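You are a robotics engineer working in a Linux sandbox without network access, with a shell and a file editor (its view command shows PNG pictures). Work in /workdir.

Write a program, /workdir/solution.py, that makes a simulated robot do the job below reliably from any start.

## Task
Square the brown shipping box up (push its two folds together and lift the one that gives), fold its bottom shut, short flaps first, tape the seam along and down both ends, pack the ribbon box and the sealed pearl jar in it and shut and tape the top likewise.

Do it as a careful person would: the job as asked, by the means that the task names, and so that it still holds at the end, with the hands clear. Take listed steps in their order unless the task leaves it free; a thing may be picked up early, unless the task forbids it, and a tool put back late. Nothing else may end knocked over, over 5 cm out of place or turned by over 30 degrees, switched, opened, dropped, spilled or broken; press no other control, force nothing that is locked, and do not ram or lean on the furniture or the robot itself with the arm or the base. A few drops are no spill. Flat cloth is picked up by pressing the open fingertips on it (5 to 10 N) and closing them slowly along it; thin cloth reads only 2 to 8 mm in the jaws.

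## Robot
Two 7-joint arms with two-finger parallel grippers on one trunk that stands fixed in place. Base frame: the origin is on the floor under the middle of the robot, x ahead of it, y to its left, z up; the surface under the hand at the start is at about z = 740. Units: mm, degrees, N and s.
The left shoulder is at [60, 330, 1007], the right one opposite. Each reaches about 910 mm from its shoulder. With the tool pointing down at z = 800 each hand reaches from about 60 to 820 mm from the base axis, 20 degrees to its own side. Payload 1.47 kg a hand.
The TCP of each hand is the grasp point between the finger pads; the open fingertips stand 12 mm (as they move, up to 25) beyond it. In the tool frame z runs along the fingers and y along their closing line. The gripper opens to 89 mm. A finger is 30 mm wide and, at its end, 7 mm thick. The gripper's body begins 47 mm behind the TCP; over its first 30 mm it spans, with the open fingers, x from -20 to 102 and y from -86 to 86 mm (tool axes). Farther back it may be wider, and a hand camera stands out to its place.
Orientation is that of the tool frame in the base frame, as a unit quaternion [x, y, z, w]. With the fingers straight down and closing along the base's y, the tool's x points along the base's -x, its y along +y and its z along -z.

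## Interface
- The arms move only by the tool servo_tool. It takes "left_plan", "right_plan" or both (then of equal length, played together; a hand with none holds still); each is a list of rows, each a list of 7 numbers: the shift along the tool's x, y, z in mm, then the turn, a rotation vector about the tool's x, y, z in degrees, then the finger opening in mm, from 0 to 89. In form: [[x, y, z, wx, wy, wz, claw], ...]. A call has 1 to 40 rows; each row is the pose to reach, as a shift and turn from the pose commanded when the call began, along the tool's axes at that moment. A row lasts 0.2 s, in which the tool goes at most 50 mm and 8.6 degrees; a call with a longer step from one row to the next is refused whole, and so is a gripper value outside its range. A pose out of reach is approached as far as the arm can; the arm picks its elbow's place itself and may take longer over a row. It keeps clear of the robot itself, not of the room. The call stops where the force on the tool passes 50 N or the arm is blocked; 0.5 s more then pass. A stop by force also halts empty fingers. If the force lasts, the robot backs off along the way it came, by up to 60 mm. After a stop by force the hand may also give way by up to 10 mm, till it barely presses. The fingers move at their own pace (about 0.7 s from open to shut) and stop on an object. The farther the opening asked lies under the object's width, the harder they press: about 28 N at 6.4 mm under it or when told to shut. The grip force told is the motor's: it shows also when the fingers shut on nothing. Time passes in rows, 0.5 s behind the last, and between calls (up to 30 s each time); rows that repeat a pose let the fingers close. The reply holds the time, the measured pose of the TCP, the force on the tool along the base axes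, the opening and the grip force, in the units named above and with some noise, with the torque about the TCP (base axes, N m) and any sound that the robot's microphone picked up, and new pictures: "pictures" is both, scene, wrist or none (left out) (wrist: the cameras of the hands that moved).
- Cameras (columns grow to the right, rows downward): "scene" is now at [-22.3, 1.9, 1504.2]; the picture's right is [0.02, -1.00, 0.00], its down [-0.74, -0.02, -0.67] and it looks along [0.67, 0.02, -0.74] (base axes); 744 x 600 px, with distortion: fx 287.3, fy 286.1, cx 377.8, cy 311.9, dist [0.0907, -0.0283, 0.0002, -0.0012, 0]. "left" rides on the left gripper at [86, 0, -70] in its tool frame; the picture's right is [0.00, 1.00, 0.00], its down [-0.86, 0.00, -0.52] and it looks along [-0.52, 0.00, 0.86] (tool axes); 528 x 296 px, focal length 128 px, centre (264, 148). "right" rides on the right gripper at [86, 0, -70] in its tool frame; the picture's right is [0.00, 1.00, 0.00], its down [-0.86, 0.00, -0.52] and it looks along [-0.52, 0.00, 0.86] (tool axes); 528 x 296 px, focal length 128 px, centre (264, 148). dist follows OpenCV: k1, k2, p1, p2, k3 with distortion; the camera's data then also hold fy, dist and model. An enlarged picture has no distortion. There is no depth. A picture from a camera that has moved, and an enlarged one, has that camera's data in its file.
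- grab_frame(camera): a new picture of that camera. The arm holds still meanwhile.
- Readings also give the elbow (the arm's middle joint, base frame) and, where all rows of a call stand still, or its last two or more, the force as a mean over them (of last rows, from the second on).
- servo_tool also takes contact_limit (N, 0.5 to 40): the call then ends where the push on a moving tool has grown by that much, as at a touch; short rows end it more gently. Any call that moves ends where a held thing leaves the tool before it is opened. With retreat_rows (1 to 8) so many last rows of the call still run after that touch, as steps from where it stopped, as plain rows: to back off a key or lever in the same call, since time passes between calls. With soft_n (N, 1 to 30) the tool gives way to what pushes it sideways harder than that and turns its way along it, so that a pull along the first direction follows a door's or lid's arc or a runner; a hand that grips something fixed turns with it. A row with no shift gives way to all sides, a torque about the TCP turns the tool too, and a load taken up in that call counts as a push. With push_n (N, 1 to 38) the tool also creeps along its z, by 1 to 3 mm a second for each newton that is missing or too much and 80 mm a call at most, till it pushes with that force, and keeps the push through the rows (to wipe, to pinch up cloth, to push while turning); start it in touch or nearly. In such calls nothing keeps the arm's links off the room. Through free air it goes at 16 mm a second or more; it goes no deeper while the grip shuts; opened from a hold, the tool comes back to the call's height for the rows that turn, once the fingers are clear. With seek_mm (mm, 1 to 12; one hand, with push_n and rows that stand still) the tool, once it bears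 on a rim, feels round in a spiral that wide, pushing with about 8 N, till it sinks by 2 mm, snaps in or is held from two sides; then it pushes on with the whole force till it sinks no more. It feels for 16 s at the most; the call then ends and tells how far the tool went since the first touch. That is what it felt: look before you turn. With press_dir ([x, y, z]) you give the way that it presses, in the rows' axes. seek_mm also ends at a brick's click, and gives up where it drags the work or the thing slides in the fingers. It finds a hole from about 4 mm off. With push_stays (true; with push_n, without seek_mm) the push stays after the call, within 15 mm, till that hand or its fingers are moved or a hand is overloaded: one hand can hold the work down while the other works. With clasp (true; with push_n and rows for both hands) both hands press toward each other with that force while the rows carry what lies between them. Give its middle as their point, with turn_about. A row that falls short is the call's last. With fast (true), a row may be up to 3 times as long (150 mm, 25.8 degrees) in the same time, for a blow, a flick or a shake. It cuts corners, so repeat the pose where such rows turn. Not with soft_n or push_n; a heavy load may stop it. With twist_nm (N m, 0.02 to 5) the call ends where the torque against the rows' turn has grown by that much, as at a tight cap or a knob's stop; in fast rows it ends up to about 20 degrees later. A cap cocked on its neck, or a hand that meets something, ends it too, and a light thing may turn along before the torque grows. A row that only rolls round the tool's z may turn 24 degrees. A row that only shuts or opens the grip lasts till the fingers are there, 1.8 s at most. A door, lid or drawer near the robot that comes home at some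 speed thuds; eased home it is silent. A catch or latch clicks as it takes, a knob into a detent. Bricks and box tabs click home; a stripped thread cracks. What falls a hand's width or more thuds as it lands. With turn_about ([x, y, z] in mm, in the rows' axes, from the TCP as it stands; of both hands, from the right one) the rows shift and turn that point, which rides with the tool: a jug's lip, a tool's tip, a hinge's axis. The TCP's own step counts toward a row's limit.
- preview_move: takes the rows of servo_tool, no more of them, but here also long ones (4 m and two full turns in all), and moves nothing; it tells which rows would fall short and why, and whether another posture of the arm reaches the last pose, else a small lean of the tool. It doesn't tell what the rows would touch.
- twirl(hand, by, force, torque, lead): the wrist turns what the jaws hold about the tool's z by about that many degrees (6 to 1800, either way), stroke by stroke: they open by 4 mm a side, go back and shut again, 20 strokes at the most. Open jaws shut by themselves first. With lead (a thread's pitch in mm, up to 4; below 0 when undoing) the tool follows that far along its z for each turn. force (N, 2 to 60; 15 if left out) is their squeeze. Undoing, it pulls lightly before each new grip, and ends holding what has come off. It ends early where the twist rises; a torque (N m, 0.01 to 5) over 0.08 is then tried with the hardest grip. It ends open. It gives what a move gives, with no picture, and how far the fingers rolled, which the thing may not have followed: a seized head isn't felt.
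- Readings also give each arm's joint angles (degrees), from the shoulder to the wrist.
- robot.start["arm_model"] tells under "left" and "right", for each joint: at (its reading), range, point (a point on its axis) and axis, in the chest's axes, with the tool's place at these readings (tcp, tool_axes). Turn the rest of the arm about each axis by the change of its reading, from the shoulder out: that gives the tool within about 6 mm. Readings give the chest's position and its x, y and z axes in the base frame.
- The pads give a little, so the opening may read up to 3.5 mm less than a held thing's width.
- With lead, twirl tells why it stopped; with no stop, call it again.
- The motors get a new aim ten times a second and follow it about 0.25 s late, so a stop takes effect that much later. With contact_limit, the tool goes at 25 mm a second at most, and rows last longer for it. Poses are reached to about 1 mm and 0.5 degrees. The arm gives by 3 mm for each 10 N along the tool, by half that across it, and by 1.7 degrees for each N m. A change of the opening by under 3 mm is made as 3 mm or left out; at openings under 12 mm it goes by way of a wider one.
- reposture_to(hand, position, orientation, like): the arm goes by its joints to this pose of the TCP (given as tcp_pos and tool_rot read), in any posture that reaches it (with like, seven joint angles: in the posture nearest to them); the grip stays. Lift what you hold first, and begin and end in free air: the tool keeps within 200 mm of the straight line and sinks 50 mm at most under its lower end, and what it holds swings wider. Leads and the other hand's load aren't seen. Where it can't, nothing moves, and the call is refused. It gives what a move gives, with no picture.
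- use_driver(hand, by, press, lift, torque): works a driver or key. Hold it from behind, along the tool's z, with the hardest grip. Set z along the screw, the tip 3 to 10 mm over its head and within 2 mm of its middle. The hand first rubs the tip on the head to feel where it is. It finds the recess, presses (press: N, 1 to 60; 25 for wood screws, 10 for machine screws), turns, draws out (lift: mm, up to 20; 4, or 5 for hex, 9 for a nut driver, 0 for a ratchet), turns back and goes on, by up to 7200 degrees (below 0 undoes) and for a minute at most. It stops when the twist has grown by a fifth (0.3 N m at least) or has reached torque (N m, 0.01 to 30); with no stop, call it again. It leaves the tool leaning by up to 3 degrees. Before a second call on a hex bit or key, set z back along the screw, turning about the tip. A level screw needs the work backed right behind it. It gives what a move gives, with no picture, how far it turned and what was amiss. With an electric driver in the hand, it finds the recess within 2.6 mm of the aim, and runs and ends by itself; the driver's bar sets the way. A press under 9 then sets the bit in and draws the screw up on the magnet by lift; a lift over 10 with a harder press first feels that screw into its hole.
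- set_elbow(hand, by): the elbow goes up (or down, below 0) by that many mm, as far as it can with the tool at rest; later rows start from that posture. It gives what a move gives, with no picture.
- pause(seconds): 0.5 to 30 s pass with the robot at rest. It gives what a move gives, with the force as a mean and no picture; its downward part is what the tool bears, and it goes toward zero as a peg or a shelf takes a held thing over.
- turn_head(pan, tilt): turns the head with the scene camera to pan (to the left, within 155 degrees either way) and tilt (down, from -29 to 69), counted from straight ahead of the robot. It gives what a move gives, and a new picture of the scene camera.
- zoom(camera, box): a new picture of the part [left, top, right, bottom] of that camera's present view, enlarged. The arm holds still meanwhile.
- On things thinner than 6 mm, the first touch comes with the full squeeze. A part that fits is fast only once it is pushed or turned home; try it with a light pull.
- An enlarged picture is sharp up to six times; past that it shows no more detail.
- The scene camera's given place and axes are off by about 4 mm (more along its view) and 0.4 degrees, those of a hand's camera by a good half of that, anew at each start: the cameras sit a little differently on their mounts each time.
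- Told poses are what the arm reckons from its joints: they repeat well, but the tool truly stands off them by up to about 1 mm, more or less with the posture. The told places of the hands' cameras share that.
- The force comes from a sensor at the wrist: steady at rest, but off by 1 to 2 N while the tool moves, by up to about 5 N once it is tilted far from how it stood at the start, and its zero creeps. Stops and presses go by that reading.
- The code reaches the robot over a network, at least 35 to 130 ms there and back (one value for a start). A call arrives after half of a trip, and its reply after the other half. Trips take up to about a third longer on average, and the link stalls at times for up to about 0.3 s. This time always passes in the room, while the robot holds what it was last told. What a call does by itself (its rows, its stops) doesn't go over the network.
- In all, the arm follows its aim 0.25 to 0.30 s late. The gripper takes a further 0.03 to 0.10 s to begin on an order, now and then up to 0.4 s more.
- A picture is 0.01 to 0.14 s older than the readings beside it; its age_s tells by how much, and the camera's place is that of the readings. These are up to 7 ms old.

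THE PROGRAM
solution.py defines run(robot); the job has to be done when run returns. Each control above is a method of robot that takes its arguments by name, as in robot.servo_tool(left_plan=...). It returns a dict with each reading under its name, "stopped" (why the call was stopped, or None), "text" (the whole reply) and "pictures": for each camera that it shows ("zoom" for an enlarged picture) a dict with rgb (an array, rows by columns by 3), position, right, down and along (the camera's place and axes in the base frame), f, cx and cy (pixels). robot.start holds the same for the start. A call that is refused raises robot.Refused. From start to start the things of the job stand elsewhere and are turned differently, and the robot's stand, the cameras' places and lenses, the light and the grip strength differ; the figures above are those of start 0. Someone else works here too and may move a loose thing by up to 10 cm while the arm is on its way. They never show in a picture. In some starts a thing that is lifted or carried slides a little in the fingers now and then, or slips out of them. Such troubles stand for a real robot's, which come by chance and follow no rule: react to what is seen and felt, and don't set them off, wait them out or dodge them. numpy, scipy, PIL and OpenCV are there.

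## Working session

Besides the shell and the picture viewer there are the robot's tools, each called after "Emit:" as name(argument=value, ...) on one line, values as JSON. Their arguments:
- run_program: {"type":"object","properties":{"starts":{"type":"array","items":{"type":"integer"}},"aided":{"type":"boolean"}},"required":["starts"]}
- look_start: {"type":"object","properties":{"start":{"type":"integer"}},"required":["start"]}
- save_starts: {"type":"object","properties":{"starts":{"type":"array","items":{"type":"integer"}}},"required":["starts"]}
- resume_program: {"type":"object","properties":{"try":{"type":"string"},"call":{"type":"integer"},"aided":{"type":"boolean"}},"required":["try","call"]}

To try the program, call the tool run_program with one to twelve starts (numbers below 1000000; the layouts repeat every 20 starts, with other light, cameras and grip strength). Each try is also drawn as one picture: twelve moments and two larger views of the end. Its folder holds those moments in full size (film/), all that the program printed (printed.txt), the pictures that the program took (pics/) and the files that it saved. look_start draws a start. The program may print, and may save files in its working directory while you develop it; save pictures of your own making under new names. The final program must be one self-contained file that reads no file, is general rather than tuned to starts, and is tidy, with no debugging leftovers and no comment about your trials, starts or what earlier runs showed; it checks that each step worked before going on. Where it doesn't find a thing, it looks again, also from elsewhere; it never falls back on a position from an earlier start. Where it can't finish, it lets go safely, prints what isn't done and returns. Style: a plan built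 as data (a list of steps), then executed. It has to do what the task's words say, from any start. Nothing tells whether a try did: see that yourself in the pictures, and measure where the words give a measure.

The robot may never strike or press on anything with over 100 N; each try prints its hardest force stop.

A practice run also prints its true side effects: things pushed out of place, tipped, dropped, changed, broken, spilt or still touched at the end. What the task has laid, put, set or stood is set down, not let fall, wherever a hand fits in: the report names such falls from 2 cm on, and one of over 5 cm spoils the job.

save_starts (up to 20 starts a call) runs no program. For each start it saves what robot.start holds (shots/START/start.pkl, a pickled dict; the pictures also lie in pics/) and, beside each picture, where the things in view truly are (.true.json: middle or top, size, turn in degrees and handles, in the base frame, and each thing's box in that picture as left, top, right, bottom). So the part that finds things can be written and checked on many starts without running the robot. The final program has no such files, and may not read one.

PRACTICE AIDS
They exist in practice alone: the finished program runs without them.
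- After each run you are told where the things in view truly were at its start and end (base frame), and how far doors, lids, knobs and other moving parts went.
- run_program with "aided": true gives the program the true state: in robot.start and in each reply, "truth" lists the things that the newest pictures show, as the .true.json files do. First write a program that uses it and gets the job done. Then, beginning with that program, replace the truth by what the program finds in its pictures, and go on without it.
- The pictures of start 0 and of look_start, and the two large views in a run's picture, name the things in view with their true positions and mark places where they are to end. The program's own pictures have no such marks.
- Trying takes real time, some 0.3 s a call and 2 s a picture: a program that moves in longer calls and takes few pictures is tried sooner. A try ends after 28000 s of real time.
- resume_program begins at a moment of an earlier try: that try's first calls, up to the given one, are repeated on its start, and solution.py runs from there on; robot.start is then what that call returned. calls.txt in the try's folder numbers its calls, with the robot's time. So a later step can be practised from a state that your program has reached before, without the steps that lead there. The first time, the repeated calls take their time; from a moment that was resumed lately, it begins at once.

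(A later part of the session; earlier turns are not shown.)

```bash
cd /workdir; cat src/acts.py
```

```text
# ---------------------------------------------------------------- handling the box
# A box frame lies on the table under the box's middle, x ahead and y to the left. Standing, x runs along the seam.

def drag(rig, way):
    """Press the flat box with both hands and slide it along its way."""
    bias = spot(0, 0, 0, -yaw_of(blend(way[0], way[-1], 0.5)))

    def hands(F, heights):
        return {side: F @ bias @ placed(leaning(-sign * Y, 10, X), (0, 0, TIP[2]), vec(0, sign * 90, heights[side])) for side, sign in SIDES.items()}

    rig.approach(hands(way[0], dict.fromkeys(SIDES, 130)))
    rig.go(hands(way[0], dict.fromkeys(SIDES, 25)))
    heights = {}
    for side in SIDES:
        if not rig.feel({side: hands(way[0], {"left": -3, "right": -3})[side]}, 3.0):
            raise Failed("the flat box was not felt")
        heights[side] = carry(rig.at(side), (0, 0, TIP[2]))[2] - TABLE - 1.0
    rig.work([hands(F, heights) for F in way], 8, 3)
    rig.go(hands(way[-1], dict.fromkeys(SIDES, 120)))


def square(rig, F, line):
    """Push the flat box's folds together, lift the right one, bend the tube past square and lay it on a short wall."""
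    def finger(side, tilt, y, z):
        sign = SIDES[side]
        return F @ placed(leaning(-sign * Y, tilt, X), (0, sign * TIP[1], TIP[2]), vec(line, y, z))

    def folds(left, right, low, lift):
        return {"left": finger("left", 15, 170 - left, low["left"]), "right": finger("right", 30, right - 170, low["right"] + lift)}

    def corners(angle, rise, tilts):
        (c, s), (c2, s2) = cs(rise), cs(angle - rise)
        return {"left": finger("left", tilts[0], 200 * c - 30, 200 * s + 3.5),
                "right": finger("right", tilts[1], -140 * c2 - 30, 140 * s2 + 4)}

    def level(angle):
        c, s = cs(angle)
        return np.degrees(np.arctan2(140 * s, 200 + 140 * c))

    def pinched(angle):
        return corners(angle, level(angle) * min(1, (angle - 30) / 40), vec(15, 30) + vec(40, 25) * np.clip((angle - 40) / 60, 0, 1))

    rig.approach(folds(-12, -12, dict.fromkeys(SIDES, 130), 0))
    rig.go(folds(-12, -12, dict.fromkeys(SIDES, 15), 0))
    low = {}
    for side in SIDES:
        if not rig.feel({side: folds(-12, -12, dict.fromkeys(SIDES, -8), 0)[side]}, 2.5, 1.0):
            raise Failed("the table was not felt beside the fold")
        low[side] = carry(rig.at(side), (0, SIDES[side] * TIP[1], TIP[2]))[2] - TABLE + {"left": 0.3, "right": 3.0}[side]
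    rig.work([folds(-12, -12, low, 0), folds(3, 3, low, 1)], 2)
    rig.work([folds(4, 7, low, 20), folds(10, 19, low, 28)], 2)
    rig.work([corners(35, 2, (15, 30))] + [pinched(angle) for angle in range(40, 139, 7)], 10, 7)
    rig.work([pinched(angle) for angle in (128, 120, 112)]
             + [corners(112 - 12 * k, level(112) + (92 - level(112)) * k, (55 - 10 * k, 55 - 8 * k)) for k in np.linspace(0, 1, 8)], 10, 7)
    across = F[:3, 1]
    rig.work(rig.offset(left=45 * across + 10 * UP, right=-25 * across + 12 * UP), 5)
    rig.go(rig.offset(left=40 * UP, right=-20 * across + 130 * UP))


def roll(rig, start, height, goal, new_height, way, hold_at):
    """Clasp the long walls and turn the box a quarter, close over the table; with way = 1 its upper side goes ahead."""
    wrists = unit(UP - way * X)

    def clasp(half):
        axes = {side: aim(-sign * Y * cs(30)[0] - wrists * cs(30)[1], X + way * UP) for side, sign in SIDES.items()}
        return {side: placed(R, (0, np.sign(R[:, 1] @ wrists) * TIP[1], TIP[2]), hold_at + SIDES[side] * half * Y) for side, R in axes.items()}

    def body(k, clear):
        c, s = cs(90 * k)
        return blend(start, goal, k) @ pose((0, 0, height * c + new_height * s + clear), turn(Y, 90 * way * k))

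    rig.approach(within(body(0, 140), clasp(135)))
    rig.go(within(body(0, 0), clasp(115)))
    free = rig.force("left") - rig.force("right")
    rig.work(within(body(0, 0), clasp(80)), 6)
    for half in (75, 72, 69, 66, 63):
        rig.work(within(body(0, 0), clasp(half)), 2)
        if (rig.force("left") - rig.force("right") - free) @ start[:3, 1] > 2 * 4.0:
            break
    else:
        raise Failed("the box was not felt between the hands")
    rig.work([within(body(k, 14), clasp(half)) for k in np.linspace(0, 1, 13)] + [within(body(1, 9), clasp(half))], 14, 5)
    rig.feel(within(body(1, -12), clasp(half)), 2.5, 1.5)
    across = goal[:3, 1]
    rig.work(rig.offset(left=30 * across, right=-30 * across), 5)
    rig.go([rig.offset(left=50 * across + 70 * UP, right=-50 * across + 70 * UP), PARK])


def on_flap(R, hinge, inward, angle, radius, face):
    """Shut fingers with axes R against a flap's outer (face = 1) or inner (-1) face; at 90 degrees the flap is shut."""
    c, s = cs(angle)
    along, normal = inward * s + UP * c, face * (UP * s - inward * c)
    corners = np.array([TIP * (i, j, 1) for i in (-1, 1) for j in (-1, 1)]) @ R.T
    leading = corners[np.argsort(-face * corners @ inward)[:2]].mean(0)
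    return pose(hinge + radius * along + normal * (CARD / 2 + leading @ normal - (corners @ normal).min()) - leading, R)


def crease(rig, hands, first, bend, last):
    """Bend two flaps with a hand each, from the angle `first` to `bend`, and let them spring back."""
    rig.go(hands(first), 15)
    free = {side: rig.force(side) for side in SIDES}
    rig.work([hands(angle) for angle in np.linspace(first, bend, int(abs(bend - first) / 10) + 2)], hold=4)
    felt = min(np.linalg.norm(rig.force(side) - free[side]) for side in SIDES)
    rig.work([hands(angle) for angle in np.linspace(bend, last, 9)], 9)
    rig.go(rig.offset(left=90 * UP, right=90 * UP))
    if felt < 1.5:
        raise Failed("a flap was not felt")


def fold_short(rig, B, top):
    """Fold both short flaps far in, so that they spring back to about level."""
    def hands(angle):
        tilt, radius = np.interp(angle, (100, 160), (16, 3)), np.interp(angle, (0, 75, 165), (48, 38, 44))
        return {side: B @ on_flap(leaning(-sign * X, tilt, sign * X), vec(sign * LONG / 2, 0, top - 6), -sign * X, angle, radius, 1)
                for side, sign in SIDES.items()}

    between = {"right": pose((400, B[1, 3] - 220, 1110), aim(-UP, Y))}
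    rig.approach([between, {side: shifted(T, 70 * UP) for side, T in hands(-20).items()}])
    try:
        crease(rig, hands, -20, 171, 55)
    finally:
        rig.go([rig.offset(left=20 * UP, right=20 * UP), between])


def fold_long(rig, B, top, first):
    """Crease both long flaps shut, taking them from `first` degrees; they spring half open again."""
    def hands(angle):
        return {side: B @ on_flap(leaning(-sign * Y, max(40, 5 - angle), X), vec(0, sign * SHORT / 2, top - 2), -sign * Y, angle, 50, 1)
                for side, sign in SIDES.items()}

    wide = {side: shifted(T, SIDES[side] * 30 * B[:3, 1]) for side, T in hands(first).items()}
    rig.approach({side: shifted(T, 90 * UP) for side, T in wide.items()})
    rig.go(wide)
    crease(rig, hands, first, 96, 25)


def flare_long(rig, B, top):
    """Bend both long flaps outward, so that a hand fits into the box."""
    def hands(angle):
        return {side: B @ on_flap(leaning(-sign * Y, 12, X), vec(0, sign * SHORT / 2, top - 2), -sign * Y, angle, 52, -1)
                for side, sign in SIDES.items()}

    rig.approach({side: shifted(T, 80 * UP) for side, T in hands(14).items()})
    crease(rig, hands, 14, -118, -40)


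def raise_long(rig, B, top, first):
    """Squeeze the flared long flaps upright by their edges; pushing under them would lift the box."""
    def hands(angle, wide=0, high=0):
        c, s = cs(angle)
        return {side: B @ placed(leaning(-sign * Y, 25, X), (0, sign * 12, 2), vec(0, sign * (SHORT / 2 - FLAP * s + wide), top - 2 + FLAP * c + high))
                for side, sign in SIDES.items()}

    rig.approach(hands(first, 25, 110))
    rig.go(hands(first, 25))
    rig.work([hands(angle) for angle in np.linspace(first, 35, 7)], 5)
    rig.work(hands(-30, 10, 15), 8)
    rig.go(rig.offset(left=60 * UP, right=60 * UP))


# ---------------------------------------------------------------- handling the wares
# A ware's frame lies on the table under its middle, x along its length; `place` is that frame in the box's.

WARES = {
    "ribbon box": dict(width=48, grip=pose((-13, 0, 54), leaning(X, 5, X)), place=pose((18, -5, 4), turn(UP, 90) @ turn(X, -15)) @ pose((0, -24, 0))),
    "pearl jar": dict(width=53, grip=pose((0, 0, 72), aim(-UP, X)), place=spot(-18, -6, 5, 52)),
}


def set_down(rig, name, hand):
    """Lower the held ware until it stands, with the hand at about this pose, and let go."""
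    rig.go({"right": shifted(hand, 60 * UP)}, 15)
    if not (rig.feel({"right": shifted(hand, 25 * UP)}, 4.0, 4.0) or rig.feel({"right": shifted(hand, -10 * UP)}, 2.0, 1.5)):
        raise Failed(f"the {name} was not felt to stand")
    rig.grip("right", WARES[name]["width"] + 7)
    rig.go(rig.offset(right=200 * UP), 12)


# ---------------------------------------------------------------- handling the tape gun
# The gun's frame: on the roller's axis, x from the handle to the roller, z up as it lies. It tapes toward its -y.

GUN_AXIS, HANDLE = 29.0, 22.0
GUN_GRIP = pose((-184, 30.5, 2), leaning(X, 9, X))
TAIL, START_LEAN = 55.0, 3.0


class Gun:
    """The tape gun in the left hand; `grip` is the hand's pose in the gun's frame."""

    def __init__(self, rig, eyes, G):
        self.rig, self.eyes, self.grip, self.slip = rig, eyes, GUN_GRIP, np.zeros(4)
        rig.go({"left": G @ GUN_GRIP}, 15)
        rig.grip("left", 0)
        if not self.held():
            raise Failed("the gun's handle is not between the fingers")
        self.seen, share = eyes.wrist("left").fit(lambda offset: self.hub(offset, GUN_GRIP), (0, 0, 0), (3, 3, 3))
        if share < 0.7 or np.abs(self.seen).max() > 12:
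            raise Failed("the gun does not lie right in the hand")

    def held(self):
        return self.rig.holds("left", HANDLE)

    def hub(self, offset, grip):
        return {"red": [carry(self.rig.at("left") @ pose(offset) @ np.linalg.inv(grip), HUB)]}

    def check_grip(self):
        """See from the hub of its roll how the gun has slid and turned between the fingers."""
        def grip(slip):
            return pose(GUN_GRIP[:3, 3] - vec(slip[0], 0, slip[1]), turn(Y, -slip[2]) @ GUN_GRIP[:3, :3])

        def model(slip):
            return self.hub(self.seen + slip[3] * Y, grip(slip))

        view = self.eyes.wrist("left")
        self.slip = climb(lambda slip: view.match(model(slip))[0] - 30 * slip[1] ** 2, self.slip, (3, 2, 3, 3))
        agreeing, area = view.match(model(self.slip))
        if not self.held() or agreeing < 0.6 * area:
            raise Failed("the gun has slipped")
        self.grip = grip(self.slip)

    def on_nose(self, G, angle):
        """The hand's pose with the gun raised from its place G on its nose, which slides on the table."""
        c, s = cs(angle)
        hand = pose((0, 0, G[2, 3] + GUN_AXIS * (c - 1) + 14 * s), G[:3, :3] @ turn(Y, angle)) @ self.grip
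        hand[:2, 3] = (G @ self.grip)[:2, 3] - G[:2, 0] * angle / 60 * np.clip(G[0, 3] - 600, 0, 100)
        return hand

    def taping(self, B, s, z, lean):
        """The hand's pose with the roller over the seam at s, at height z, and the handle leaning ahead."""
        return B @ pose((s, 0, z), turn(Y, lean) @ np.column_stack([-UP, -X, Y])) @ self.grip

    def bring(self, G, B, top):
        """Raise the gun on its nose, as it would turn in the fingers if lifted level, and take it to the box's near end."""
        def ready(aside):
            return shifted(self.taping(B, -LONG / 2 - 30, top - TAIL, START_LEAN), aside * (B[:3, 1] + 0.07 * UP))

        self.rig.work([{"left": self.on_nose(G, angle)} for angle in range(6, 61, 6)], 12)
        self.check_grip()
        self.rig.go([{"left": shifted(self.on_nose(G, 60), 30 * UP)}, {"left": ready(140)}], 20, 6)
        self.check_grip()
        if np.any(np.abs(self.slip[[0, 2]]) > (14, 9)):
            raise Failed("the gun has slid in the fingers")
        self.rig.confirm()
        self.rig.go({"left": ready(0)}, 20, 6)
        self.check_grip()
        self.rig.go({"left": ready(0)})

    def put_back(self, G, top):
        """Set the gun on its nose and lay it down at G."""
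        rig = self.rig
        self.check_grip()
        lift = max(0, TABLE + top + 40 - (rig.at("left") @ np.linalg.inv(self.grip))[2, 3])
        way = [shifted(rig.aimed["left"], lift * UP), shifted(rig.aimed["left"], lift * UP + Y * np.clip(210 - rig.aimed["left"][1, 3], 0, 150))]
        rig.go([{"left": T} for T in (*way, shifted(self.on_nose(G, 60), 90 * UP))], 20, 6)
        self.check_grip()
        rig.go({"left": shifted(self.on_nose(G, 60), 14 * UP)}, 15)
        rig.feel({"left": shifted(self.on_nose(G, 60), -10 * UP)}, 1.5)
        rig.work([{"left": self.on_nose(G, angle)} for angle in range(60, -1, -6)], 10)
        rig.grip("left", 54)
        rig.go(rig.offset(left=100 * UP))


def press_seam(rig, B, top, s):
    """Hold both long flaps down with the right hand, a finger on either side of the seam."""
    def hand(height):
        return {"right": B @ pose((s, 0, top + 19 + height), aim(-UP, X))}

    rig.go([hand(100), hand(65)], claw={"right": 86})
    free = rig.force("right")[2]
    rig.work(hand(22), 5, hold=0)
    rig.work(hand(0), 4, claw={"right": 66})
    depth = 0
    while (push := rig.force("right")[2] - free) < 18:
        depth += np.clip((20 - push) / 3, 1, 4)
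        if depth > 26:
            raise Failed("the flaps were not felt under the hand")
        rig.work(hand(-depth), 2)


def release_seam(rig, B):
    rig.work(rig.offset(right=50 * UP), 10, claw={"right": 80})
    rig.go(rig.offset(right=20 * UP - 170 * B[:3, 1]))


def tape_seam(rig, gun, B, top):
    """Roll tape up the near wall, along the seam and down the far wall, and cut it there."""
    end, ahead = LONG / 2 + CARD / 2, B[:3, 0]
    shift = np.zeros(2)

    def hand(s, z, lean):
        return {"left": gun.taping(B, s + shift[0], top + z + shift[1], lean)}

    def settle(s, z, lean, normal, force):
        """Press the roller on the card with about that force."""
        direction, give = (ahead * normal[0] + UP * normal[1]), (1.0 if normal[0] else 0.3)
        for _ in range(14):
            excess = (rig.force("left") - free) @ direction - force
            if abs(excess) < 0.15 * force:
                return
            shift[:] += np.multiply(normal, np.clip(excess * give, -3, 3))
            rig.work(hand(s, z, lean), 2)
        raise Failed("the roller does not bear on the box")

    def follow_slip(s, z, lean):
        height = hand(s, z, lean)["left"][2, 3]
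        gun.check_grip()
        shift[1] += height - hand(s, z, lean)["left"][2, 3]

    press_seam(rig, B, top, 25)
    free, rig.heard = rig.force("left"), ""
    wall = end + 4
    shift[0] = -14
    rig.work(hand(-wall, -TAIL, START_LEAN))
    settle(-wall, -TAIL, START_LEAN, (-1, 0), 6)
    rig.work(hand(-wall, 3, START_LEAN), 4)
    shift[0] = 0
    rig.work([hand(-end + 2, 8, 0), hand(-end + 5, 9, 0)], 2)
    settle(-end + 5, 9, 0, (0, 1), 11)
    for s in (-75, -55):
        rig.work(hand(s, 9, 0), 6)
        settle(s, 9, 0, (0, 1), 12)
    release_seam(rig, B)
    for s, lean, force in ((-10, 5, 11), (35, 15, 10), (70, 32, 8.5), (end - 8, 52, 7)):
        rig.work(hand(s, 9, lean), 5, 3)
        settle(s, 9, lean, (0, 1), force)
        if s == 35:
            follow_slip(s, 9, lean)
    rig.go(rig.offset(right=-80 * ahead))
    press_seam(rig, B, top, -55)
    wall = end + 5
    rig.work([hand(end + 1, 9, 52), hand(wall, 6, 52), hand(wall, -2, 52)], 2, 3)
    settle(wall, -2, 52, (1, 0), 6.5)
    rig.work(hand(wall, -62, 52), 4)
    for lean in (47, 43, 39):
        rig.work(hand(wall + 2, -62, lean), 3, 2)
        if "snap" in rig.heard or (rig.force("left") - free) @ ahead > 8:
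            break
    rig.work(hand(wall + 28, -62, 40), 4, 3)
    rig.go(hand(wall + 28, 50, 25))
    release_seam(rig, B)
    rig.go(hand(40, 60, 5))
```

```bash
cd /workdir; cat src/eyes.py
```

```text
# ---------------------------------------------------------------- pictures

TABLE = 740.0


def block(x, y, z):
    return np.array([(i, j, k) for i in x for j in y for k in z], float)


def drum(x, y, radius, heights):
    return np.array([(x + radius * cs(a)[0], y + radius * cs(a)[1], z) for a in range(0, 360, 12) for z in heights])


def ramp(values, middle, width):
    return np.clip((values - middle) / width + 0.5, 0, 1)


class View:
    """A picture with its camera. For each colour it tells what speaks for it (1) and against it (-1) at each pixel."""

    def __init__(self, picture, mount=np.eye(4), table=None):
        self.camera = pose(picture["position"], np.column_stack([picture[axis] for axis in ("right", "down", "along")])) @ mount
        self.f, self.centre = picture["f"], vec(picture["cx"], picture["cy"])
        logs = np.log(cv2.GaussianBlur(picture["rgb"].astype(np.float32), (0, 0), 0.8) + 4)
        tint = np.dstack([logs[..., 0] - logs[..., 1], logs[..., 2] - logs[..., 1], logs.mean(2)])
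        self.shape = tint.shape[:2]
        self.table = self.table_tint(tint) if table is None else table
        red, blue, light = (tint - self.table).transpose(2, 0, 1)
        self.light, warm = light, red - blue
        brown, crimson, black = ramp(warm, 0.18, 0.12), ramp(red, 0.58, 0.2) * (blue > -0.3), ramp(-light, 0.75, 0.3)
        black = cv2.morphologyEx((black * (1 - brown)).astype(np.float32), cv2.MORPH_OPEN, cv2.getStructuringElement(cv2.MORPH_ELLIPSE, (13, 13)))
        orange = ramp(warm, 0.62, 0.15) * (1 - crimson)
        mint, navy = ramp(-red, 0.09, 0.05) * (blue < 0.25), ramp(blue, 0.26, 0.1) * (red < -0.04)
        bare = (1 - brown) * ramp(warm, -0.09, 0.03) * (red > -0.08) * (light > -1.1)
        self.colours = {"table": bare * ramp(warm, -0.04, 0.02), "card": brown * (1 - orange) * (1 - crimson) - bare, "tape": 2 * orange - 1,
                        "roll": orange + crimson - bare, "red": 2 * crimson - 1, "black": 2 * black - 1,
                        "mint": np.maximum(mint, navy) - bare, "navy": 2 * navy - 1, "green": mint}

    def table_tint(self, tint):
        patch = self.level(tint, block(np.arange(300, 580, 10), np.arange(-400, 520, 10), [TABLE])[None]).reshape(-1, 3)
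        patch = patch[patch[:, 2] > 0]
        return np.median(patch[patch[:, 2] >= np.median(patch[:, 2])], axis=0)

    def pixels(self, points):
        local = (points - self.camera[:3, 3]) @ self.camera[:3, :3]
        return self.centre + self.f * local[..., :2] / np.maximum(local[..., 2:], 5)

    def level(self, image, points):
        """The image's values at a grid of points."""
        return cv2.remap(image.astype(np.float32), self.pixels(points).astype(np.float32), None, cv2.INTER_LINEAR)

    def outline(self, solids):
        mask = np.zeros(self.shape, np.uint8)
        for solid in solids:
            corners = np.round(16 * np.clip(self.pixels(solid), -4000, 4000)).astype(np.int32)
            cv2.fillConvexPoly(mask, cv2.convexHull(corners), 1, shift=4)
        return mask

    def match(self, parts):
        """How far the picture bears out parts, given as {colour: convex solids}: pixels for less those against, and all."""
        total = np.zeros(2)
        for colour, solids in parts.items():
            mask = self.outline(solids)
            total += vec(cv2.mean(self.colours[colour], mask)[0], 1) * cv2.countNonZero(mask)
        return total

    def fit(self, model, start, steps):
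        """The model's values that match best near `start`, and the share of its outline that agrees."""
        best = climb(lambda values: self.match(model(values))[0], start, steps)
        agreeing, area = self.match(model(best))
        return best, agreeing / max(area, 1)


def climb(score, start, steps):
    best = vec(*start)
    for size in (1, 0.3):
        simplex = np.vstack([best, best + size * np.diag(steps)])
        best = minimize(lambda values: -score(values), best, method="Nelder-Mead",
                        options=dict(initial_simplex=simplex, xatol=0.15, fatol=np.inf, maxfev=70 * len(best))).x
    return best


FINGERS = [block((-15, 15), (-6.5, 6.5), (-8, 23)), block((-9, 9), (-13, 13), (-8, 16))]
AROUND_FINGERS = [block((-21, 21), (-16, 16), (8, 33))]


def finger_offset(view, hand):
    """How far from their expected place the shut fingers show, across the line of sight (mm)."""
    def score(values):
        T = shifted(hand, view.camera[:3, :2] @ values)
        fingers = [carry(T, solid) for solid in FINGERS]
        return 2 * view.match({"black": fingers})[0] - view.match({"black": fingers + [carry(T, AROUND_FINGERS[0])]})[0]

    grid = block(range(-30, 31, 5), range(-30, 31, 5), [0])[:, :2]
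    return climb(score, max(grid, key=score), (3, 3))


def mount_error(sightings):
    """The camera's true pose in its told frame, from (point, offset at which it shows), both in that frame."""
    spread = vec(4, 4, 6, *np.radians([0.4] * 3))
    rows, offsets = [], []
    for point, offset in sightings:
        across = np.column_stack([np.eye(2), -point[:2] / point[2]])
        rows.append(across @ np.hstack([-np.eye(3), np.cross(np.eye(3), point)]) * spread)
        offsets.append(offset)
    A, b = np.vstack(rows), np.concatenate(offsets)
    error = np.linalg.solve(A.T @ A + 0.5 * np.eye(6), A.T @ b)
    return pose(error[:3] * spread[:3], Rot.from_rotvec(error[3:] * spread[3:]).as_matrix()), np.abs(A @ error - b).max()


# ---------------------------------------------------------------- finding things
# Each is first spotted by a patch of colour (`mark` in its frame, `size` wide), then its outline is fitted.

HUB = drum(-104, 60, 35.5, [25])
THINGS = {
    "flat box": dict(colour="card", mark=(0, 0, 5), size=220, rest=0, turns=range(-90, 90, 10), least=0.75,
                     parts={"card": [block((-131, 131), (-171, 171), (2, 7))]}),
    "tape gun": dict(colour="red", mark=(-104, 60, 25), size=60, rest=29, turns=range(-180, 180, 6), least=0.6,
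                     parts={"red": [HUB, block((-294, -166), (21, 41), (-14, 14))], "roll": [drum(-104, 60, 53, (-24, 24))]}),
    "ribbon box": dict(colour="green", mark=(0, 0, 48), size=50, rest=0, turns=range(-90, 90, 10), least=0.6,
                       parts={"mint": [block((-50, 50), (-24, 24), (0, 48))]}),
    "pearl jar": dict(colour="navy", mark=(0, 0, 62), size=40, rest=0, turns=[0], least=0.4,
                      parts={"navy": [drum(0, 0, 25, (56, 62))]}),
}
CELL = 5
AREA = block(range(100, 900, CELL), range(-600, 700, CELL), [TABLE]).reshape(800 // CELL, -1, 3)


def parts_at(parts, T):
    return {colour: [carry(T, solid) for solid in solids] for colour, solids in parts.items()}


def find(view, name, where):
    """The thing's frame if it shows in the part `where` of AREA, else None."""
    thing = THINGS[name]
    mark, cells = vec(*thing["mark"]), thing["size"] // CELL | 1
    patch = cv2.blur(view.level(view.colours[thing["colour"]], AREA + (thing["rest"] + mark[2]) * UP), (cells, cells))
    x, y, _ = AREA[np.unravel_index(np.argmax(np.where(where, patch, -2)), patch.shape)]

    def frame(values):
        return spot(*values[:2], TABLE + thing["rest"], values[2]) @ pose((-mark[0], -mark[1], 0))

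    def model(values):
        return parts_at(thing["parts"], frame(values))

    starts = sorted(((x, y, yaw) for yaw in thing["turns"]), key=lambda values: -view.match(model(values))[0])
    values, share = max((view.fit(model, start, (8, 8, 5)) for start in starts[:2]), key=lambda fit: fit[1])
    if share < thing["least"]:
        return None
    return short_panel_left(view, frame(values)) if name == "flat box" else frame(values)


def short_panel_left(view, F):
    """The flat box's frame, turned so that the slits between its upper flaps lie left of the middle."""
    def slit(y):
        strips = carry(F, block([*range(-120, -70, 4), *range(74, 124, 4)], np.arange(y - 9, y + 10), [8])).reshape(-1, 19, 3)
        return np.ptp(view.level(view.light, strips), axis=1).mean()

    return F if slit(30) > slit(-30) else F @ spot(0, 0, 0, 180)


# ---------------------------------------------------------------- the standing box

LONG, SHORT, FLAP, CARD = 204.0, 144.0, 70.0, 3.5
LYING, INVERTED, UPRIGHT = 104.0, 131.0, 64.0       # height of the walls' middle in each stance
RIM = 64.0                                          # from the walls' middle to the shut flaps' face


def box_solids(stance, sealed, skew, flaps):
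    """The box in its frame; flaps are the near, far, left and right upper ones' angles."""
    half, slant = vec(LONG + 1, SHORT + 1) / 2, np.tan(np.radians(skew))
    if stance == LYING:
        tube = block((-RIM if sealed else -INVERTED, INVERTED), (-half[1], half[1]), (0, LONG + CARD))
        return [tube + np.outer(tube[:, 2] - LYING, slant * Y)]
    top = stance + RIM
    solids = [block((-half[0], half[0]), (-half[1], half[1]), (3 * sealed, top - 7))]
    for outward, angle in zip((-X, X, Y, -Y), flaps):
        hinge, width, drop = (LONG / 2, SHORT - 11, 6) if outward[0] else (SHORT / 2, LONG - 10, 2)
        axes = np.column_stack([outward, np.cross(UP, outward), UP]) @ turn(Y, -angle)
        solids.append(carry(pose(hinge * outward + (top - drop) * UP, axes),
                            block((-CARD / 2, CARD / 2), (-width / 2, width / 2), (0, FLAP - 1))))
    return [solid + np.outer(solid[:, 1], slant * X) for solid in solids]


def find_box(view, guess, stance, sealed, flaps):
    """The box's frame and flap angles, with how well they match; or None."""
    def model(values):
        return parts_at({"card": box_solids(stance, sealed, values[3], values[4:])}, spot(*values[:2], TABLE, values[2]))

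    def rough(values):
        return model([*values, 0, *flaps])

    def score(values):
        return view.match(model(values))[0] - np.abs(values[3:] - usual) @ vec(5, 3, 3, 3, 3)

    starts = [(*(guess[:2, 3] + shift[:2]), yaw_of(guess)) for shift in block(*[range(-120, 121, 30)] * 2, [0])]
    values, _ = view.fit(rough, max(starts, key=lambda values: view.match(rough(values))[0]), (15, 15, 8))
    usual = vec(0, *flaps)
    values = vec(*values, *usual)
    for _ in range(2):
        values = climb(score, values, (5, 5, 3, 4, 15, 15, 15, 15))
    outline = view.outline(model(values)["card"])
    rim = cv2.dilate(outline, np.ones((15, 15), np.uint8)) - outline
    inside, outside = view.colours["card"][outline > 0], view.colours["card"][rim > 0]
    if (inside > 0.5).mean() < 0.3 or (inside < -0.5).mean() > 0.06 or (outside > 0.5).mean() > 0.25:
        return None
    return score(values), spot(*values[:2], TABLE, values[2]), values[3], values[4:]


def chart(view):
    """The x of the table's near edge, and the cells of AREA in which the bare table shows."""
    light = view.level(view.light, AREA)
    profile = np.median(light[:, np.abs(AREA[0, :, 1] - 50) < 350], axis=1)
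    edge = AREA[np.argmax((profile[4:] - profile[:-4])[:50]) + 3, 0, 0]
    lines = cv2.morphologyEx(view.light.astype(np.float32), cv2.MORPH_BLACKHAT, np.ones((7, 7), np.uint8))
    return edge, view.level(view.colours["table"] * (lines < 0.1), AREA) > 0.6


class Eyes:
    """Takes the pictures."""

    def __init__(self, rig):
        self.rig, self.mount, self.tables, self.head = rig, np.eye(4), {}, None

    def view(self, camera, picture, mount):
        view = View(picture, mount, self.tables.get(camera))
        self.tables.setdefault(camera, view.table)
        return view

    def turn(self, pan=3):
        self.head = self.rig.call("turn_head", pan=pan, tilt=52)["pictures"]["scene"]

    def zoom(self, points):
        """The head camera's view, enlarged round these points."""
        head, size = self.head, vec(*self.head["rgb"].shape[1::-1])
        local = (points - head["position"]) @ np.column_stack([head[axis] for axis in ("right", "down", "along")])
        slopes = local[:, :2] / local[:, 2:]
        pixels = vec(head["cx"], head["cy"]) + head["f"] * slopes * (1 + head["dist"][0] * (slopes ** 2).sum(1, keepdims=True))
        half = size * min(0.5, (np.ptp(pixels, axis=0) / size).max() / 2)
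        middle = np.clip((pixels.min(0) + pixels.max(0)) / 2, half, size - half)
        reply = self.rig.call("zoom", camera="scene", box=[int(edge) for edge in (*(middle - half), *(middle + half))])
        return self.view("scene", reply["pictures"]["zoom"], self.mount)

    def wide(self):
        return self.zoom(np.vstack([block((190,), (-420, 500), [TABLE]), block((820,), (-520, 620), [TABLE])]))

    def wrist(self, side):
        return self.view(side, self.rig.call("grab_frame", camera=side)["pictures"][side], np.eye(4))

    def calibrate(self):
        """Find how the head camera truly sits, from where it sees the fingertips."""
        self.mount, sightings = np.eye(4), []
        for x, y, z in ((430, 120, 850), (310, 75, 1000)):
            self.rig.go({side: placed(leaning(-sign * Y, 35, X), (0, 0, TIP[2]), vec(x, 50 + sign * y, z)) for side, sign in SIDES.items()},
                        hold=3, claw=dict.fromkeys(SIDES, 0))
            view = self.zoom(block((x - 60, x + 60), (-20 - y, 120 + y), [z]))
            for side in SIDES:
                hand = self.rig.at(side)
                sightings.append((carry(np.linalg.inv(view.camera) @ hand, (0, 0, 15)), finger_offset(view, hand)))
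        self.rig.park()
        self.mount, misfit = mount_error(sightings)
        if misfit > 2:
            raise Failed("the fingertips were not seen clearly")
```

```bash
cd /workdir; cat src/bench.py src/job.py src/hooks.py src/build.sh
```

```text
# ---------------------------------------------------------------- making room
# A footprint is a set of points on the table; its clearance is their least distance from anything in the way.

def patch(x, y):
    return block(*(np.linspace(a, b, int((b - a) / 12) + 2) for a, b in (x, y)), [0])


FLAT = patch((-131, 131), (-171, 171))
PUSH_LANE = patch((-33, 33), (-330, 262))
ROLL_LANE = patch((-168, 168), (-78, 78))
OPEN_BOX = patch((-108, 108), (-136, 136))
FINGER_ROOM = np.vstack([patch((-15, 15), (-50, -35)), patch((-15, 15), (35, 50))])
HAND_ROOM = np.vstack([patch((-30, 30), (-82, 82)), patch((-60, 105), (-25, 25))])
FOOTPRINTS = {"tape gun": np.vstack([drum(-104, 60, 54, [0]), block((12,), (-13, 50), [0]), block((-296,), (20, 42), [0]), block((-170,), (-3,), [0])]),
              "ribbon box": block((-50, 50), (-24, 24), [0]), "pearl jar": drum(0, 0, 27, [0])}


def cells(points):
    index = np.rint((points[..., :2] - AREA[0, 0, :2]) / CELL).astype(int)
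    return np.clip(index, 0, np.array(AREA.shape[:2]) - 1)


def covered(*solids):
    mask = np.zeros(AREA.shape[:2], np.uint8)
    for solid in solids:
        cv2.fillConvexPoly(mask, cv2.convexHull(cells(solid)[:, ::-1].astype(np.int32)), 1)
    return mask > 0


def distances(taken):
    return cv2.distanceTransform((~taken).astype(np.uint8), cv2.DIST_L2, 5) * CELL


def clearance(room, footprint, T):
    return room[tuple(cells(carry(T, footprint)).T)].min()


class Bench:
    """The table: its near edge, what is fixed on it, and where the loose things lie."""

    def __init__(self, view, things):
        self.things = things
        self.edge, bare = chart(view)
        solids = [carry(T, solid) for name, T in things.items() for solids in THINGS[name]["parts"].values() for solid in solids]
        solids += [carry(T, FOOTPRINTS[name] + (z - THINGS[name]["rest"]) * UP) for name, T in things.items() if name in FOOTPRINTS for z in (0, 30, 60)]
        known = cv2.dilate((view.level(view.outline(solids), AREA) > 0).astype(np.uint8), np.ones((5, 5), np.uint8)) > 0
        other = (~bare & ~known & (AREA[..., 0] > self.edge + 15)).astype(np.uint8)
        other = cv2.morphologyEx(other, cv2.MORPH_CLOSE, np.ones((3, 3), np.uint8))
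        self.fixed = cv2.morphologyEx(other, cv2.MORPH_OPEN, np.ones((3, 3), np.uint8)) > 0
        ahead = self.fixed & (np.abs(AREA[..., 1] - 100) < 200) & (AREA[..., 0] > self.edge + 200)
        self.foot = AREA[ahead][:, 0].min(initial=AREA[-1, 0, 0])

    def taken(self, without=()):
        return self.fixed | covered(*(carry(T, FOOTPRINTS[name]) for name, T in self.things.items() if name in FOOTPRINTS and name not in without))

    def site(self, stance, y):
        """Where the box stands to be taped: the gun has to pass between it and the leaflet, and the arm before it."""
        x = np.clip(self.foot - (185 if stance == INVERTED else 220), self.edge + 115, 445)
        return spot(x, y, TABLE, -np.clip((405 - x) / 3.5, 0, 10))

    def grasp(self, name, W, box=None, without=()):
        """The ware's frame, turned for the roomiest grasp, and how much room the hand has."""
        low = distances(self.taken((name, *without)))
        tall = distances(self.fixed | covered(*([] if box is None else [carry(box, OPEN_BOX)])))
        outward = np.degrees(np.arctan2(W[1, 3] + 330, W[0, 3] - 60))
        twists = np.arange(-105, 106, 15) if name == "pearl jar" else (yaw_of(W) - outward) % 180 - vec(0, 180)
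        options = []
        for twist in twists[np.abs(twists) < 125]:
            frame = spot(*W[:3, 3], outward + twist)
            hand = frame @ pose(WARES[name]["grip"][:3, 3])
            options.append((min(clearance(low, FINGER_ROOM, hand) + 5, clearance(tall, HAND_ROOM, hand), 25), -abs(twist), len(options), frame))
        room, _, _, frame = max(options)
        return frame, room

    def slide(self, room, goal):
        """A free way for the flat box to the goal, as a list of frames, or None."""
        start = self.things["flat box"]
        least = min(10, clearance(room, FLAT, start))
        for dx, dy in sorted(block(range(-100, 61, 20), range(-80, 81, 20), [0])[:, :2].tolist(), key=np.linalg.norm):
            way = [shifted(blend(start, goal, k), vec(dx, dy, 0) * min(1, 3 * k, 3 - 3 * k)) for k in np.linspace(0, 1, 13)]
            if all(clearance(room, FLAT, F) >= least and F[0, 3] > min(start[0, 3], self.edge + 90) - 1 for F in way):
                return way
        return None

    def layout(self, without, inertia):
        """The flat box's way, the line of the push and the standing box's y, with those wares set aside; or None."""
        room, start = distances(self.taken(without)), self.things["flat box"]
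        sites = {}
        for y in range(0, 141, 20):
            hands = [self.grasp(name, self.things[name], self.site(UPRIGHT, y), (*without, *list(WARES)[:k]))[1]
                     for k, name in enumerate(WARES) if name not in without]
            free = min(*(clearance(room, ROLL_LANE, self.site(stance, y)) for stance in (INVERTED, UPRIGHT)), *hands, 25)
            if free >= 10:
                sites[y] = 4 * free - abs(y - 60) / 4
        options = []
        frames = [spot(x, y, TABLE, yaw) for x in np.arange(max(340, self.edge + 100), 521, 15) for y in range(-30, 211, 15) for yaw in range(-15, 16, 5)]
        for F in frames + [start] * bool(abs(yaw_of(start)) < 18 and start[0, 3] > self.edge + 90):
            flat = clearance(room, FLAT, F)
            for line in range(-40, 41, 20) if flat >= 10 else ():
                free = min(flat + 5, clearance(room, PUSH_LANE + line * X, F), 30)
                cost = gap(F, start)[0] / 10 + abs(yaw_of(F)) + abs(line) / 3 + abs(F[0, 3] - 430) / 10 + abs(F[1, 3] - 120) / 10 + inertia * (F is not start)
                if free >= 12 and carry(F, block([line], (-190, 190), [0]))[:, 0].min() > self.edge + 35:
                    options.append((cost - 4 * free, len(options), F, line))
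        for _, _, F, line in sorted(options)[:60]:
            tube = F @ pose((0, -100, 0))
            ys = [y for y in sites if all(clearance(room, ROLL_LANE, blend(tube, self.site(INVERTED, y), k)) >= 10 for k in (0.3, 0.5, 0.7))]
            if ys and (way := [] if F is start else self.slide(room, F)) is not None:
                return way, line, max(ys, key=sites.get)
        return None

    def lay_by(self, name, way, line, y):
        """The nearest place for a ware that is out of the way of all the work."""
        F = way[-1] if way else self.things["flat box"]
        needed = [carry(T, FLAT) for T in (*way, F, self.things["flat box"])] + [carry(F, PUSH_LANE + line * X), carry(self.site(UPRIGHT, y), 1.7 * OPEN_BOX)]
        room = distances(self.taken((name,)) | covered(*needed) | (AREA[..., 0] < self.edge))
        places = AREA[(AREA[..., 0] < 650) & (AREA[..., 1] < y - 100) & (AREA[..., 1] > -450)]
        worth = np.minimum(room[tuple(cells(places).T)], 85) - np.linalg.norm(places - self.things[name][:3, 3], axis=1) / 20
        return places[np.argmax(worth)]


# ---------------------------------------------------------------- the job

class Job:
    """What is known of the work, and its steps. A step that fails can be begun again."""

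    def __init__(self, robot):
        self.rig = Rig(robot)
        self.eyes = Eyes(self.rig)
        self.bench = self.layout = self.gun_home = self.box = None
        self.stance, self.meant, self.sealed, self.flaps = LYING, LYING, False, np.zeros(4)

    @property
    def top(self):
        return self.stance + RIM

    # ---- looking

    def seek(self, name, view=None):
        """Find a loose thing: in the head camera, else in the hands' cameras, else with the head turned."""
        where = AREA[..., 0] > (self.bench.edge if self.bench else 200)
        for side in (None, *SIDES):
            if (T := find(self.eyes.wrist(side) if side else view or self.eyes.wide(), name, where)) is not None:
                return T
        for pan in (30, -30):
            self.eyes.turn(pan)
            T = find(self.eyes.zoom(AREA.reshape(-1, 3)), name, where)
            self.eyes.turn()
            if T is not None:
                return T
        raise Failed(f"the {name} is not to be seen")

    def close_look(self, side, name, T):
        """Find a thing again from the hand that hovers over it."""
        near = (np.linalg.norm(AREA - T[:3, 3], axis=2) < 260) & (AREA[..., 0] > self.bench.edge)
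        if (T := find(self.eyes.wrist(side), name, near)) is None:
            raise Failed(f"the {name} is not under the hand")
        return T

    def box_view(self, B, half, height):
        """The head camera's view of the box, less what shows before the leaflet."""
        view = self.eyes.zoom(carry(B, block((-half, half), (-half, half), (0, height))))
        view.colours["card"] *= 1 - view.outline([block((self.bench.foot - 5, 3000), (-1500, 1500), [TABLE])])
        return view

    def watch(self, solids, B):
        """Have the hands' next approach make sure that nobody has moved the box."""
        def model(shift):
            return parts_at({"card": solids}, B @ spot(*shift[:2], 0, shift[2]))

        def confirm():
            view = self.box_view(B, 220, 150)
            shift, _ = view.fit(model, (0, 0, 0), (30, 30, 8))
            (before, area), (after, _) = view.match(model((0, 0, 0))), view.match(model(shift))
            if after - before > 0.05 * area:
                raise Failed("the box has been moved")

        self.rig.confirm = confirm

    def look_at_box(self):
        """Find the standing box; after a roll it may be in either stance."""
        self.rig.park()
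        for half in (190, 330):
            view = self.box_view(self.box, half, 200)
            fits = [(fit, stance) for stance in {self.stance, self.meant} if (fit := find_box(view, self.box, stance, self.sealed, self.flaps))]
            if fits:
                (_, self.box, skew, self.flaps), self.stance = max(fits, key=lambda found: found[0][0])
                self.meant = self.stance
                if abs(skew) > 25:
                    raise Failed("the box is not square")
                return self.watch(box_solids(self.stance, self.sealed, skew, self.flaps), self.box)
        raise Failed("the box is not to be seen as it should stand")

    # ---- steps

    def get_ready(self):
        rig = self.rig
        rig.go({side: shifted(rig.aimed[side], UP * max(0, 1090 - rig.aimed[side][2, 3])) for side in SIDES})
        for side in SIDES:
            rig.reposture(side)
        self.eyes.turn()
        self.eyes.wide()
        self.eyes.calibrate()

    def make_room(self):
        """Slide the flat box to where the hands have room at its folds; wares that leave none are set aside."""
        for attempt in range(7):
            self.rig.park()
            view = self.eyes.wide()
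            self.bench = Bench(view, {name: self.seek(name, view) for name in THINGS})
            for aside in ((), *zip(WARES), tuple(WARES)):
                if layout := self.bench.layout(aside, 25 + 15 * attempt):
                    break
            else:
                raise Failed("there is no room for the box")
            way, self.line, self.y = layout
            if aside:
                self.set_aside(aside[0], self.bench.lay_by(aside[0], *layout))
            elif way:
                self.watch(THINGS["flat box"]["parts"]["card"], way[0])
                drag(self.rig, [F for F in way if gap(F, way[0])[1] < 62])
            else:
                return
        raise Failed("the flat box does not come to its place")

    def square_up(self):
        self.make_room()
        F = self.bench.things["flat box"]
        if (F := find(self.box_view(F, 230, 0), "flat box", np.linalg.norm(AREA - F[:3, 3], axis=2) < 15)) is None:
            raise Failed("the flat box has been moved")
        self.watch(THINGS["flat box"]["parts"]["card"], F)
        square(self.rig, F, self.line)
        self.box = F @ pose((0, -100, 0))
        self.look_at_box()

    def turn_box(self, stance, site, way, hold_at):
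        """Roll the box a quarter turn into that stance, at the place where it is taped when it stands as `site`."""
        self.look_at_box()
        if self.stance != stance:
            goal, self.meant, self.flaps = self.bench.site(site, self.y), stance, np.zeros(4)
            roll(self.rig, self.box, self.stance, goal, stance, way, vec(*hold_at))
            self.box = goal
            self.look_at_box()
            if self.stance != stance:
                raise Failed("the box has not turned")

    def shut_short(self):
        self.look_at_box()
        fold_short(self.rig, self.box, self.top)
        self.flaps[:2] = 90

    def shut_long(self):
        self.look_at_box()
        if self.flaps[2:].min() < -22:
            raise_long(self.rig, self.box, self.top, self.flaps[2:].min() - 5)
            self.flaps[2:] = 5
            self.look_at_box()
        fold_long(self.rig, self.box, self.top, -25)
        self.flaps[2:] = 48

    def open_wide(self):
        self.look_at_box()
        flare_long(self.rig, self.box, self.top)
        self.flaps[2:] = -57
        self.look_at_box()
        if self.flaps[2:].max() > -38:
            raise Failed("the long flaps do not stay open")

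    def pick_up(self, name, box=None):
        """Take a ware with the right hand and lift it a little. Gives the hand's pose as it stood."""
        rig, ware, W = self.rig, WARES[name], self.seek(name)
        for _ in range(4):
            self.bench.things[name] = W
            hand = self.bench.grasp(name, W, box)[0] @ ware["grip"]
            if gap(rig.at("right"), shifted(hand, 170 * UP))[0] < 25:
                break
            rig.go({"right": shifted(hand, 170 * UP)}, claw={"right": ware["width"] + 22})
            W = self.close_look("right", name, W)
        rig.go([{"right": shifted(hand, height * UP)} for height in (150, 0)], 18)
        rig.grip("right", ware["width"] - 4)
        if not rig.holds("right", ware["width"]):
            raise Failed(f"the {name} is not between the fingers")
        return hand

    def set_aside(self, name, place):
        hand = self.pick_up(name)
        goal = shifted(hand, place - self.bench.things[name][:3, 3])
        self.rig.go([{"right": shifted(T, 80 * UP)} for T in (hand, goal)], 20)
        set_down(self.rig, name, goal)

    def pack(self, name):
        self.look_at_box()
        rig, hand, goal = self.rig, self.pick_up(name, self.box), self.box @ WARES[name]["place"] @ WARES[name]["grip"]
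        rig.go([{"right": shifted(hand, 215 * UP)}, {"right": shifted(goal, 215 * UP)}], 25, 6)
        set_down(rig, name, goal)
        del self.bench.things[name]

    def tape(self):
        self.look_at_box()
        rig, G = self.rig, self.seek("tape gun")
        for _ in range(4):
            rig.go({"left": shifted(G @ GUN_GRIP, 130 * UP)}, claw={"left": 54})
            G = self.close_look("left", "tape gun", G)
            if gap(rig.at("left"), shifted(G @ GUN_GRIP, 130 * UP))[0] < 25:
                break
        rig.go({"left": shifted(G @ GUN_GRIP, 110 * UP)})
        gun = Gun(rig, self.eyes, G)
        try:
            gun.bring(G, self.box, self.top)
            tape_seam(rig, gun, self.box, self.top)
            self.flaps[2:] = 90
        finally:
            if rig.aimed["right"][2, 3] < TABLE + self.top + 40:
                release_seam(rig, self.box)
            if gun.held():
                gun.put_back(G, self.top)
        self.look_at_box()
        self.sealed = True

    def let_go(self):
        """Get the hands free and clear, whatever they were doing."""
        rig = self.rig
        rig.aimed = {side: rig.at(side) for side in SIDES}
        rig.park()


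PLAN = [
    ("get ready", Job.get_ready),
    ("square the box up", Job.square_up),
    ("stand it bottom up", Job.turn_box, INVERTED, INVERTED, 1, (-15, 0, 15)),
    ("fold the bottom's short flaps", Job.shut_short),
    ("fold the bottom's long flaps", Job.shut_long),
    ("tape the bottom", Job.tape),
    ("lay the box on its end", Job.turn_box, LYING, UPRIGHT, -1, (12, 0, 25)),
    ("stand it upright", Job.turn_box, UPRIGHT, UPRIGHT, -1, (42, 0, 35)),
    ("open its top wide", Job.open_wide),
    ("pack the ribbon box", Job.pack, "ribbon box"),
    ("pack the pearl jar", Job.pack, "pearl jar"),
    ("fold the top's short flaps", Job.shut_short),
    ("fold the top's long flaps", Job.shut_long),
    ("tape the top", Job.tape),
]
ATTEMPTS = 4


def run(robot):
    job = Job(robot)
    for number, (title, step, *arguments) in enumerate(PLAN):
        for _ in range(ATTEMPTS):
            try:
                step(job, *arguments)
                break
            except Failed as trouble:
                print(f"{title}: {trouble}")
                job.let_go()
        else:
            print("Not done:", "; ".join(title for title, *_ in PLAN[number:]))
            return
    print("The box is packed and taped.")


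# ================================================================ DEV HOOKS
import pickle, traceback
STEPS, TRIES, VERBOSE = 99, 1, False
DEV = {"n": 0, "truth": {}, "rig": None, "log": []}


def note(*a, loud=True):
    line = " ".join(str(x) for x in a).replace("np.float64", "")
    open("log.txt", "a").write(f"{DEV['n']:4d} {line}\n")
    if loud and VERBOSE:
        print(line)


def r1(v):
    return np.round(np.asarray(v, float), 1).tolist()


_call = Rig.call
def call(self, name, **kw):
    r = _call(self, name, **kw); DEV["n"] += 1; DEV["rig"] = self
    if r.get("pictures") and r.get("truth"):
        DEV["truth"] = {t["name"].replace("brown shipping box", "box"): t for t in r["truth"]}
    where = [f.name + ":" + str(f.lineno) for f in traceback.extract_stack()[:-1] if "solution" in f.filename and f.name not in ("play", "work", "go", "run", "feel", "call", "wrapped")][-2:]
    heard = "".join(l for l in r["text"].splitlines() if l.startswith("heard"))
    if name == "servo_tool":
        note("   ", where[-1] if where else "", *(f"{s[0]}{np.round(self.at(s)[:3, 3]).astype(int).tolist()} F{r1(self.force(s))} w{self.width(s):.0f}" for s in SIDES if s + "_plan" in kw or np.abs(self.force(s)).max() > 5),
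             "J4=%d" % r["left_joint angles"][3] if r["left_joint angles"][3] > 172 else "", r["stopped"] or "", heard, loud=False)
    else:
        note("   ", name, kw.get("camera", ""), where, heard, loud=False)
    return r
Rig.call = call


def true_box():
    T = DEV["truth"]
    def mid(side):
        for k, f in ((f"box {side} wall", "centre"), (f"box {side} bottom flap", "pivot"), (f"box {side} top flap", "pivot")):
            if k in T:
                return vec(*T[k][f])
        return vec(*T["box"]["centre"]) if side == "front" and "box" in T else None
    L, R, F, K = (mid(s) for s in ("left", "right", "front", "back"))
    c = (L + R) / 2 if L is not None and R is not None else (F + K) / 2 if F is not None and K is not None else None
    flaps = " ".join("".join(w[0] for w in k.split()[1:]) + f"={t['now']:.0f}" for k, t in sorted(T.items()) if k.startswith("box") and "now" in t and abs(t["now"]) > 3 and k not in ("box back wall", "box right wall"))
    return None if c is None else r1(c), T.get("box inside", {}).get("yaw"), flaps


def truth_of(name):
    T = DEV["truth"]
    if name == "flat box" and "box inside" in T:
        t = T["box inside"]; u = vec(*cs(t["yaw"]), 0); O = vec(*t["top"][:2], 740) + 55 * np.cross(UP, u)
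        return spot(*(O + 70 * u), t["yaw"] + 90)
    t = T.get({"tape gun": "red tape gun", "pearl jar": "sealed pearl jar"}.get(name, name))
    return t and (spot(*t["centre"][:2], 769, t["yaw"]) @ pose((142, -50.5, 0)) if name == "tape gun" else spot(*t["centre"][:2], 740, t["yaw"]))


_find = find
def find(view, name, where):
    T, G = _find(view, name, where), truth_of(name)
    note("  find", name, None if T is None else (r1(T[:2, 3]), round(yaw_of(T))), "" if T is None or G is None else ("err", r1((T - G)[:2, 3]), round((yaw_of(T) - yaw_of(G) + 90) % 180 - 90, 1)), loud=False)
    return T


_find_box = find_box
def find_box(view, guess, stance, sealed, flaps):
    r = _find_box(view, guess, stance, sealed, flaps)
    note("  box", stance, r and (round(r[0]), r1(r[1][:2, 3]), round(yaw_of(r[1]), 1), round(r[2], 1), np.round(r[3]).tolist()), "true", *true_box())
    return r


_check = Gun.check_grip
def check_grip(self):
    try:
        _check(self)
    finally:
        note("  slip", r1(self.slip), "seen", r1(self.seen))
Gun.check_grip = check_grip


_layout = Bench.layout
def layout(self, without, inertia):
    r = _layout(self, without, inertia)
    pickle.dump(self, open(f"bench_{DEV['n']:03d}.pkl", "wb")) if False else pickle.dump(self.__dict__, open(f"bench_{DEV['n']:03d}.pkl", "wb"))
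    note("  layout", self.edge, self.foot, without, r and ((r1(r[0][-1][:2, 3]), round(yaw_of(r[0][-1]))) if r[0] else "stay", r[1:]))
    return r
Bench.layout = layout


def state(job):
    return {k: v for k, v in job.__dict__.items() if k not in ("rig", "eyes", "bench")}, job.bench and job.bench.__dict__, {k: v for k, v in job.eyes.__dict__.items() if k != "rig"}


RESUME = None
_run = run
def run(robot):
    global ATTEMPTS
    ATTEMPTS = TRIES
    first, saved = 0, None
    if RESUME:
        first, DEV["n"], saved = pickle.loads(__import__("zlib").decompress(__import__("base64").b64decode(RESUME)))
    def wrap(k, title, step):
        def wrapped(job, *a):
            if saved and k == first and job.bench is None:
                job.__dict__.update(saved[0]); job.bench = Bench.__new__(Bench); job.bench.__dict__.update(saved[1] or {}); job.eyes.__dict__.update(saved[2])
                job.rig.claw = {s: float(np.clip(job.rig.width(s), 0, 89)) * (job.rig.reply[s + "_grasp_force"] < 10) for s in SIDES}
            s = state(job); s[2]["head"] = s[2]["head"] and {**s[2]["head"], "rgb": np.zeros(s[2]["head"]["rgb"].shape, np.uint8)}
            pickle.dump((k, DEV["n"], s), open(f"state_{k:02d}_{DEV['n']:03d}.pkl", "wb"))
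            note(f"== {k} {title} t={job.rig.reply['t']:.0f}")
            try:
                step(job, *a)
            except Failed as e:
                note("!! FAILED", e, [(f.name, f.lineno) for f in traceback.extract_tb(e.__traceback__)][1:]); raise
        return wrapped
    PLAN[:] = [(title, wrap(k, title, step), *a) for k, (title, step, *a) in enumerate(PLAN)][first:STEPS]
    try:
        _run(robot)
    except Exception as e:
        print("CRASH", repr(e)[:200], [(f.name, f.lineno) for f in traceback.extract_tb(e.__traceback__)][1:])
#!/bin/bash
# build.sh            -> final program
# build.sh dev 'STEPS=3' [state.pkl] -> with dev hooks
cd /workdir/src; cat geo.py rig.py eyes.py acts.py bench.py job.py > /workdir/solution.py
if [ "$1" = dev ]; then cat hooks.py >> /workdir/solution.py; echo "$2" >> /workdir/solution.py
  if [ -n "$3" ]; then python3 -c "import sys,zlib,base64; print('RESUME =',repr(base64.b64encode(zlib.compress(open(sys.argv[1],'rb').read())).decode()))" /workdir/$3 >> /workdir/solution.py; fi
fi
python3 -m py_compile /workdir/solution.py && echo ok
```

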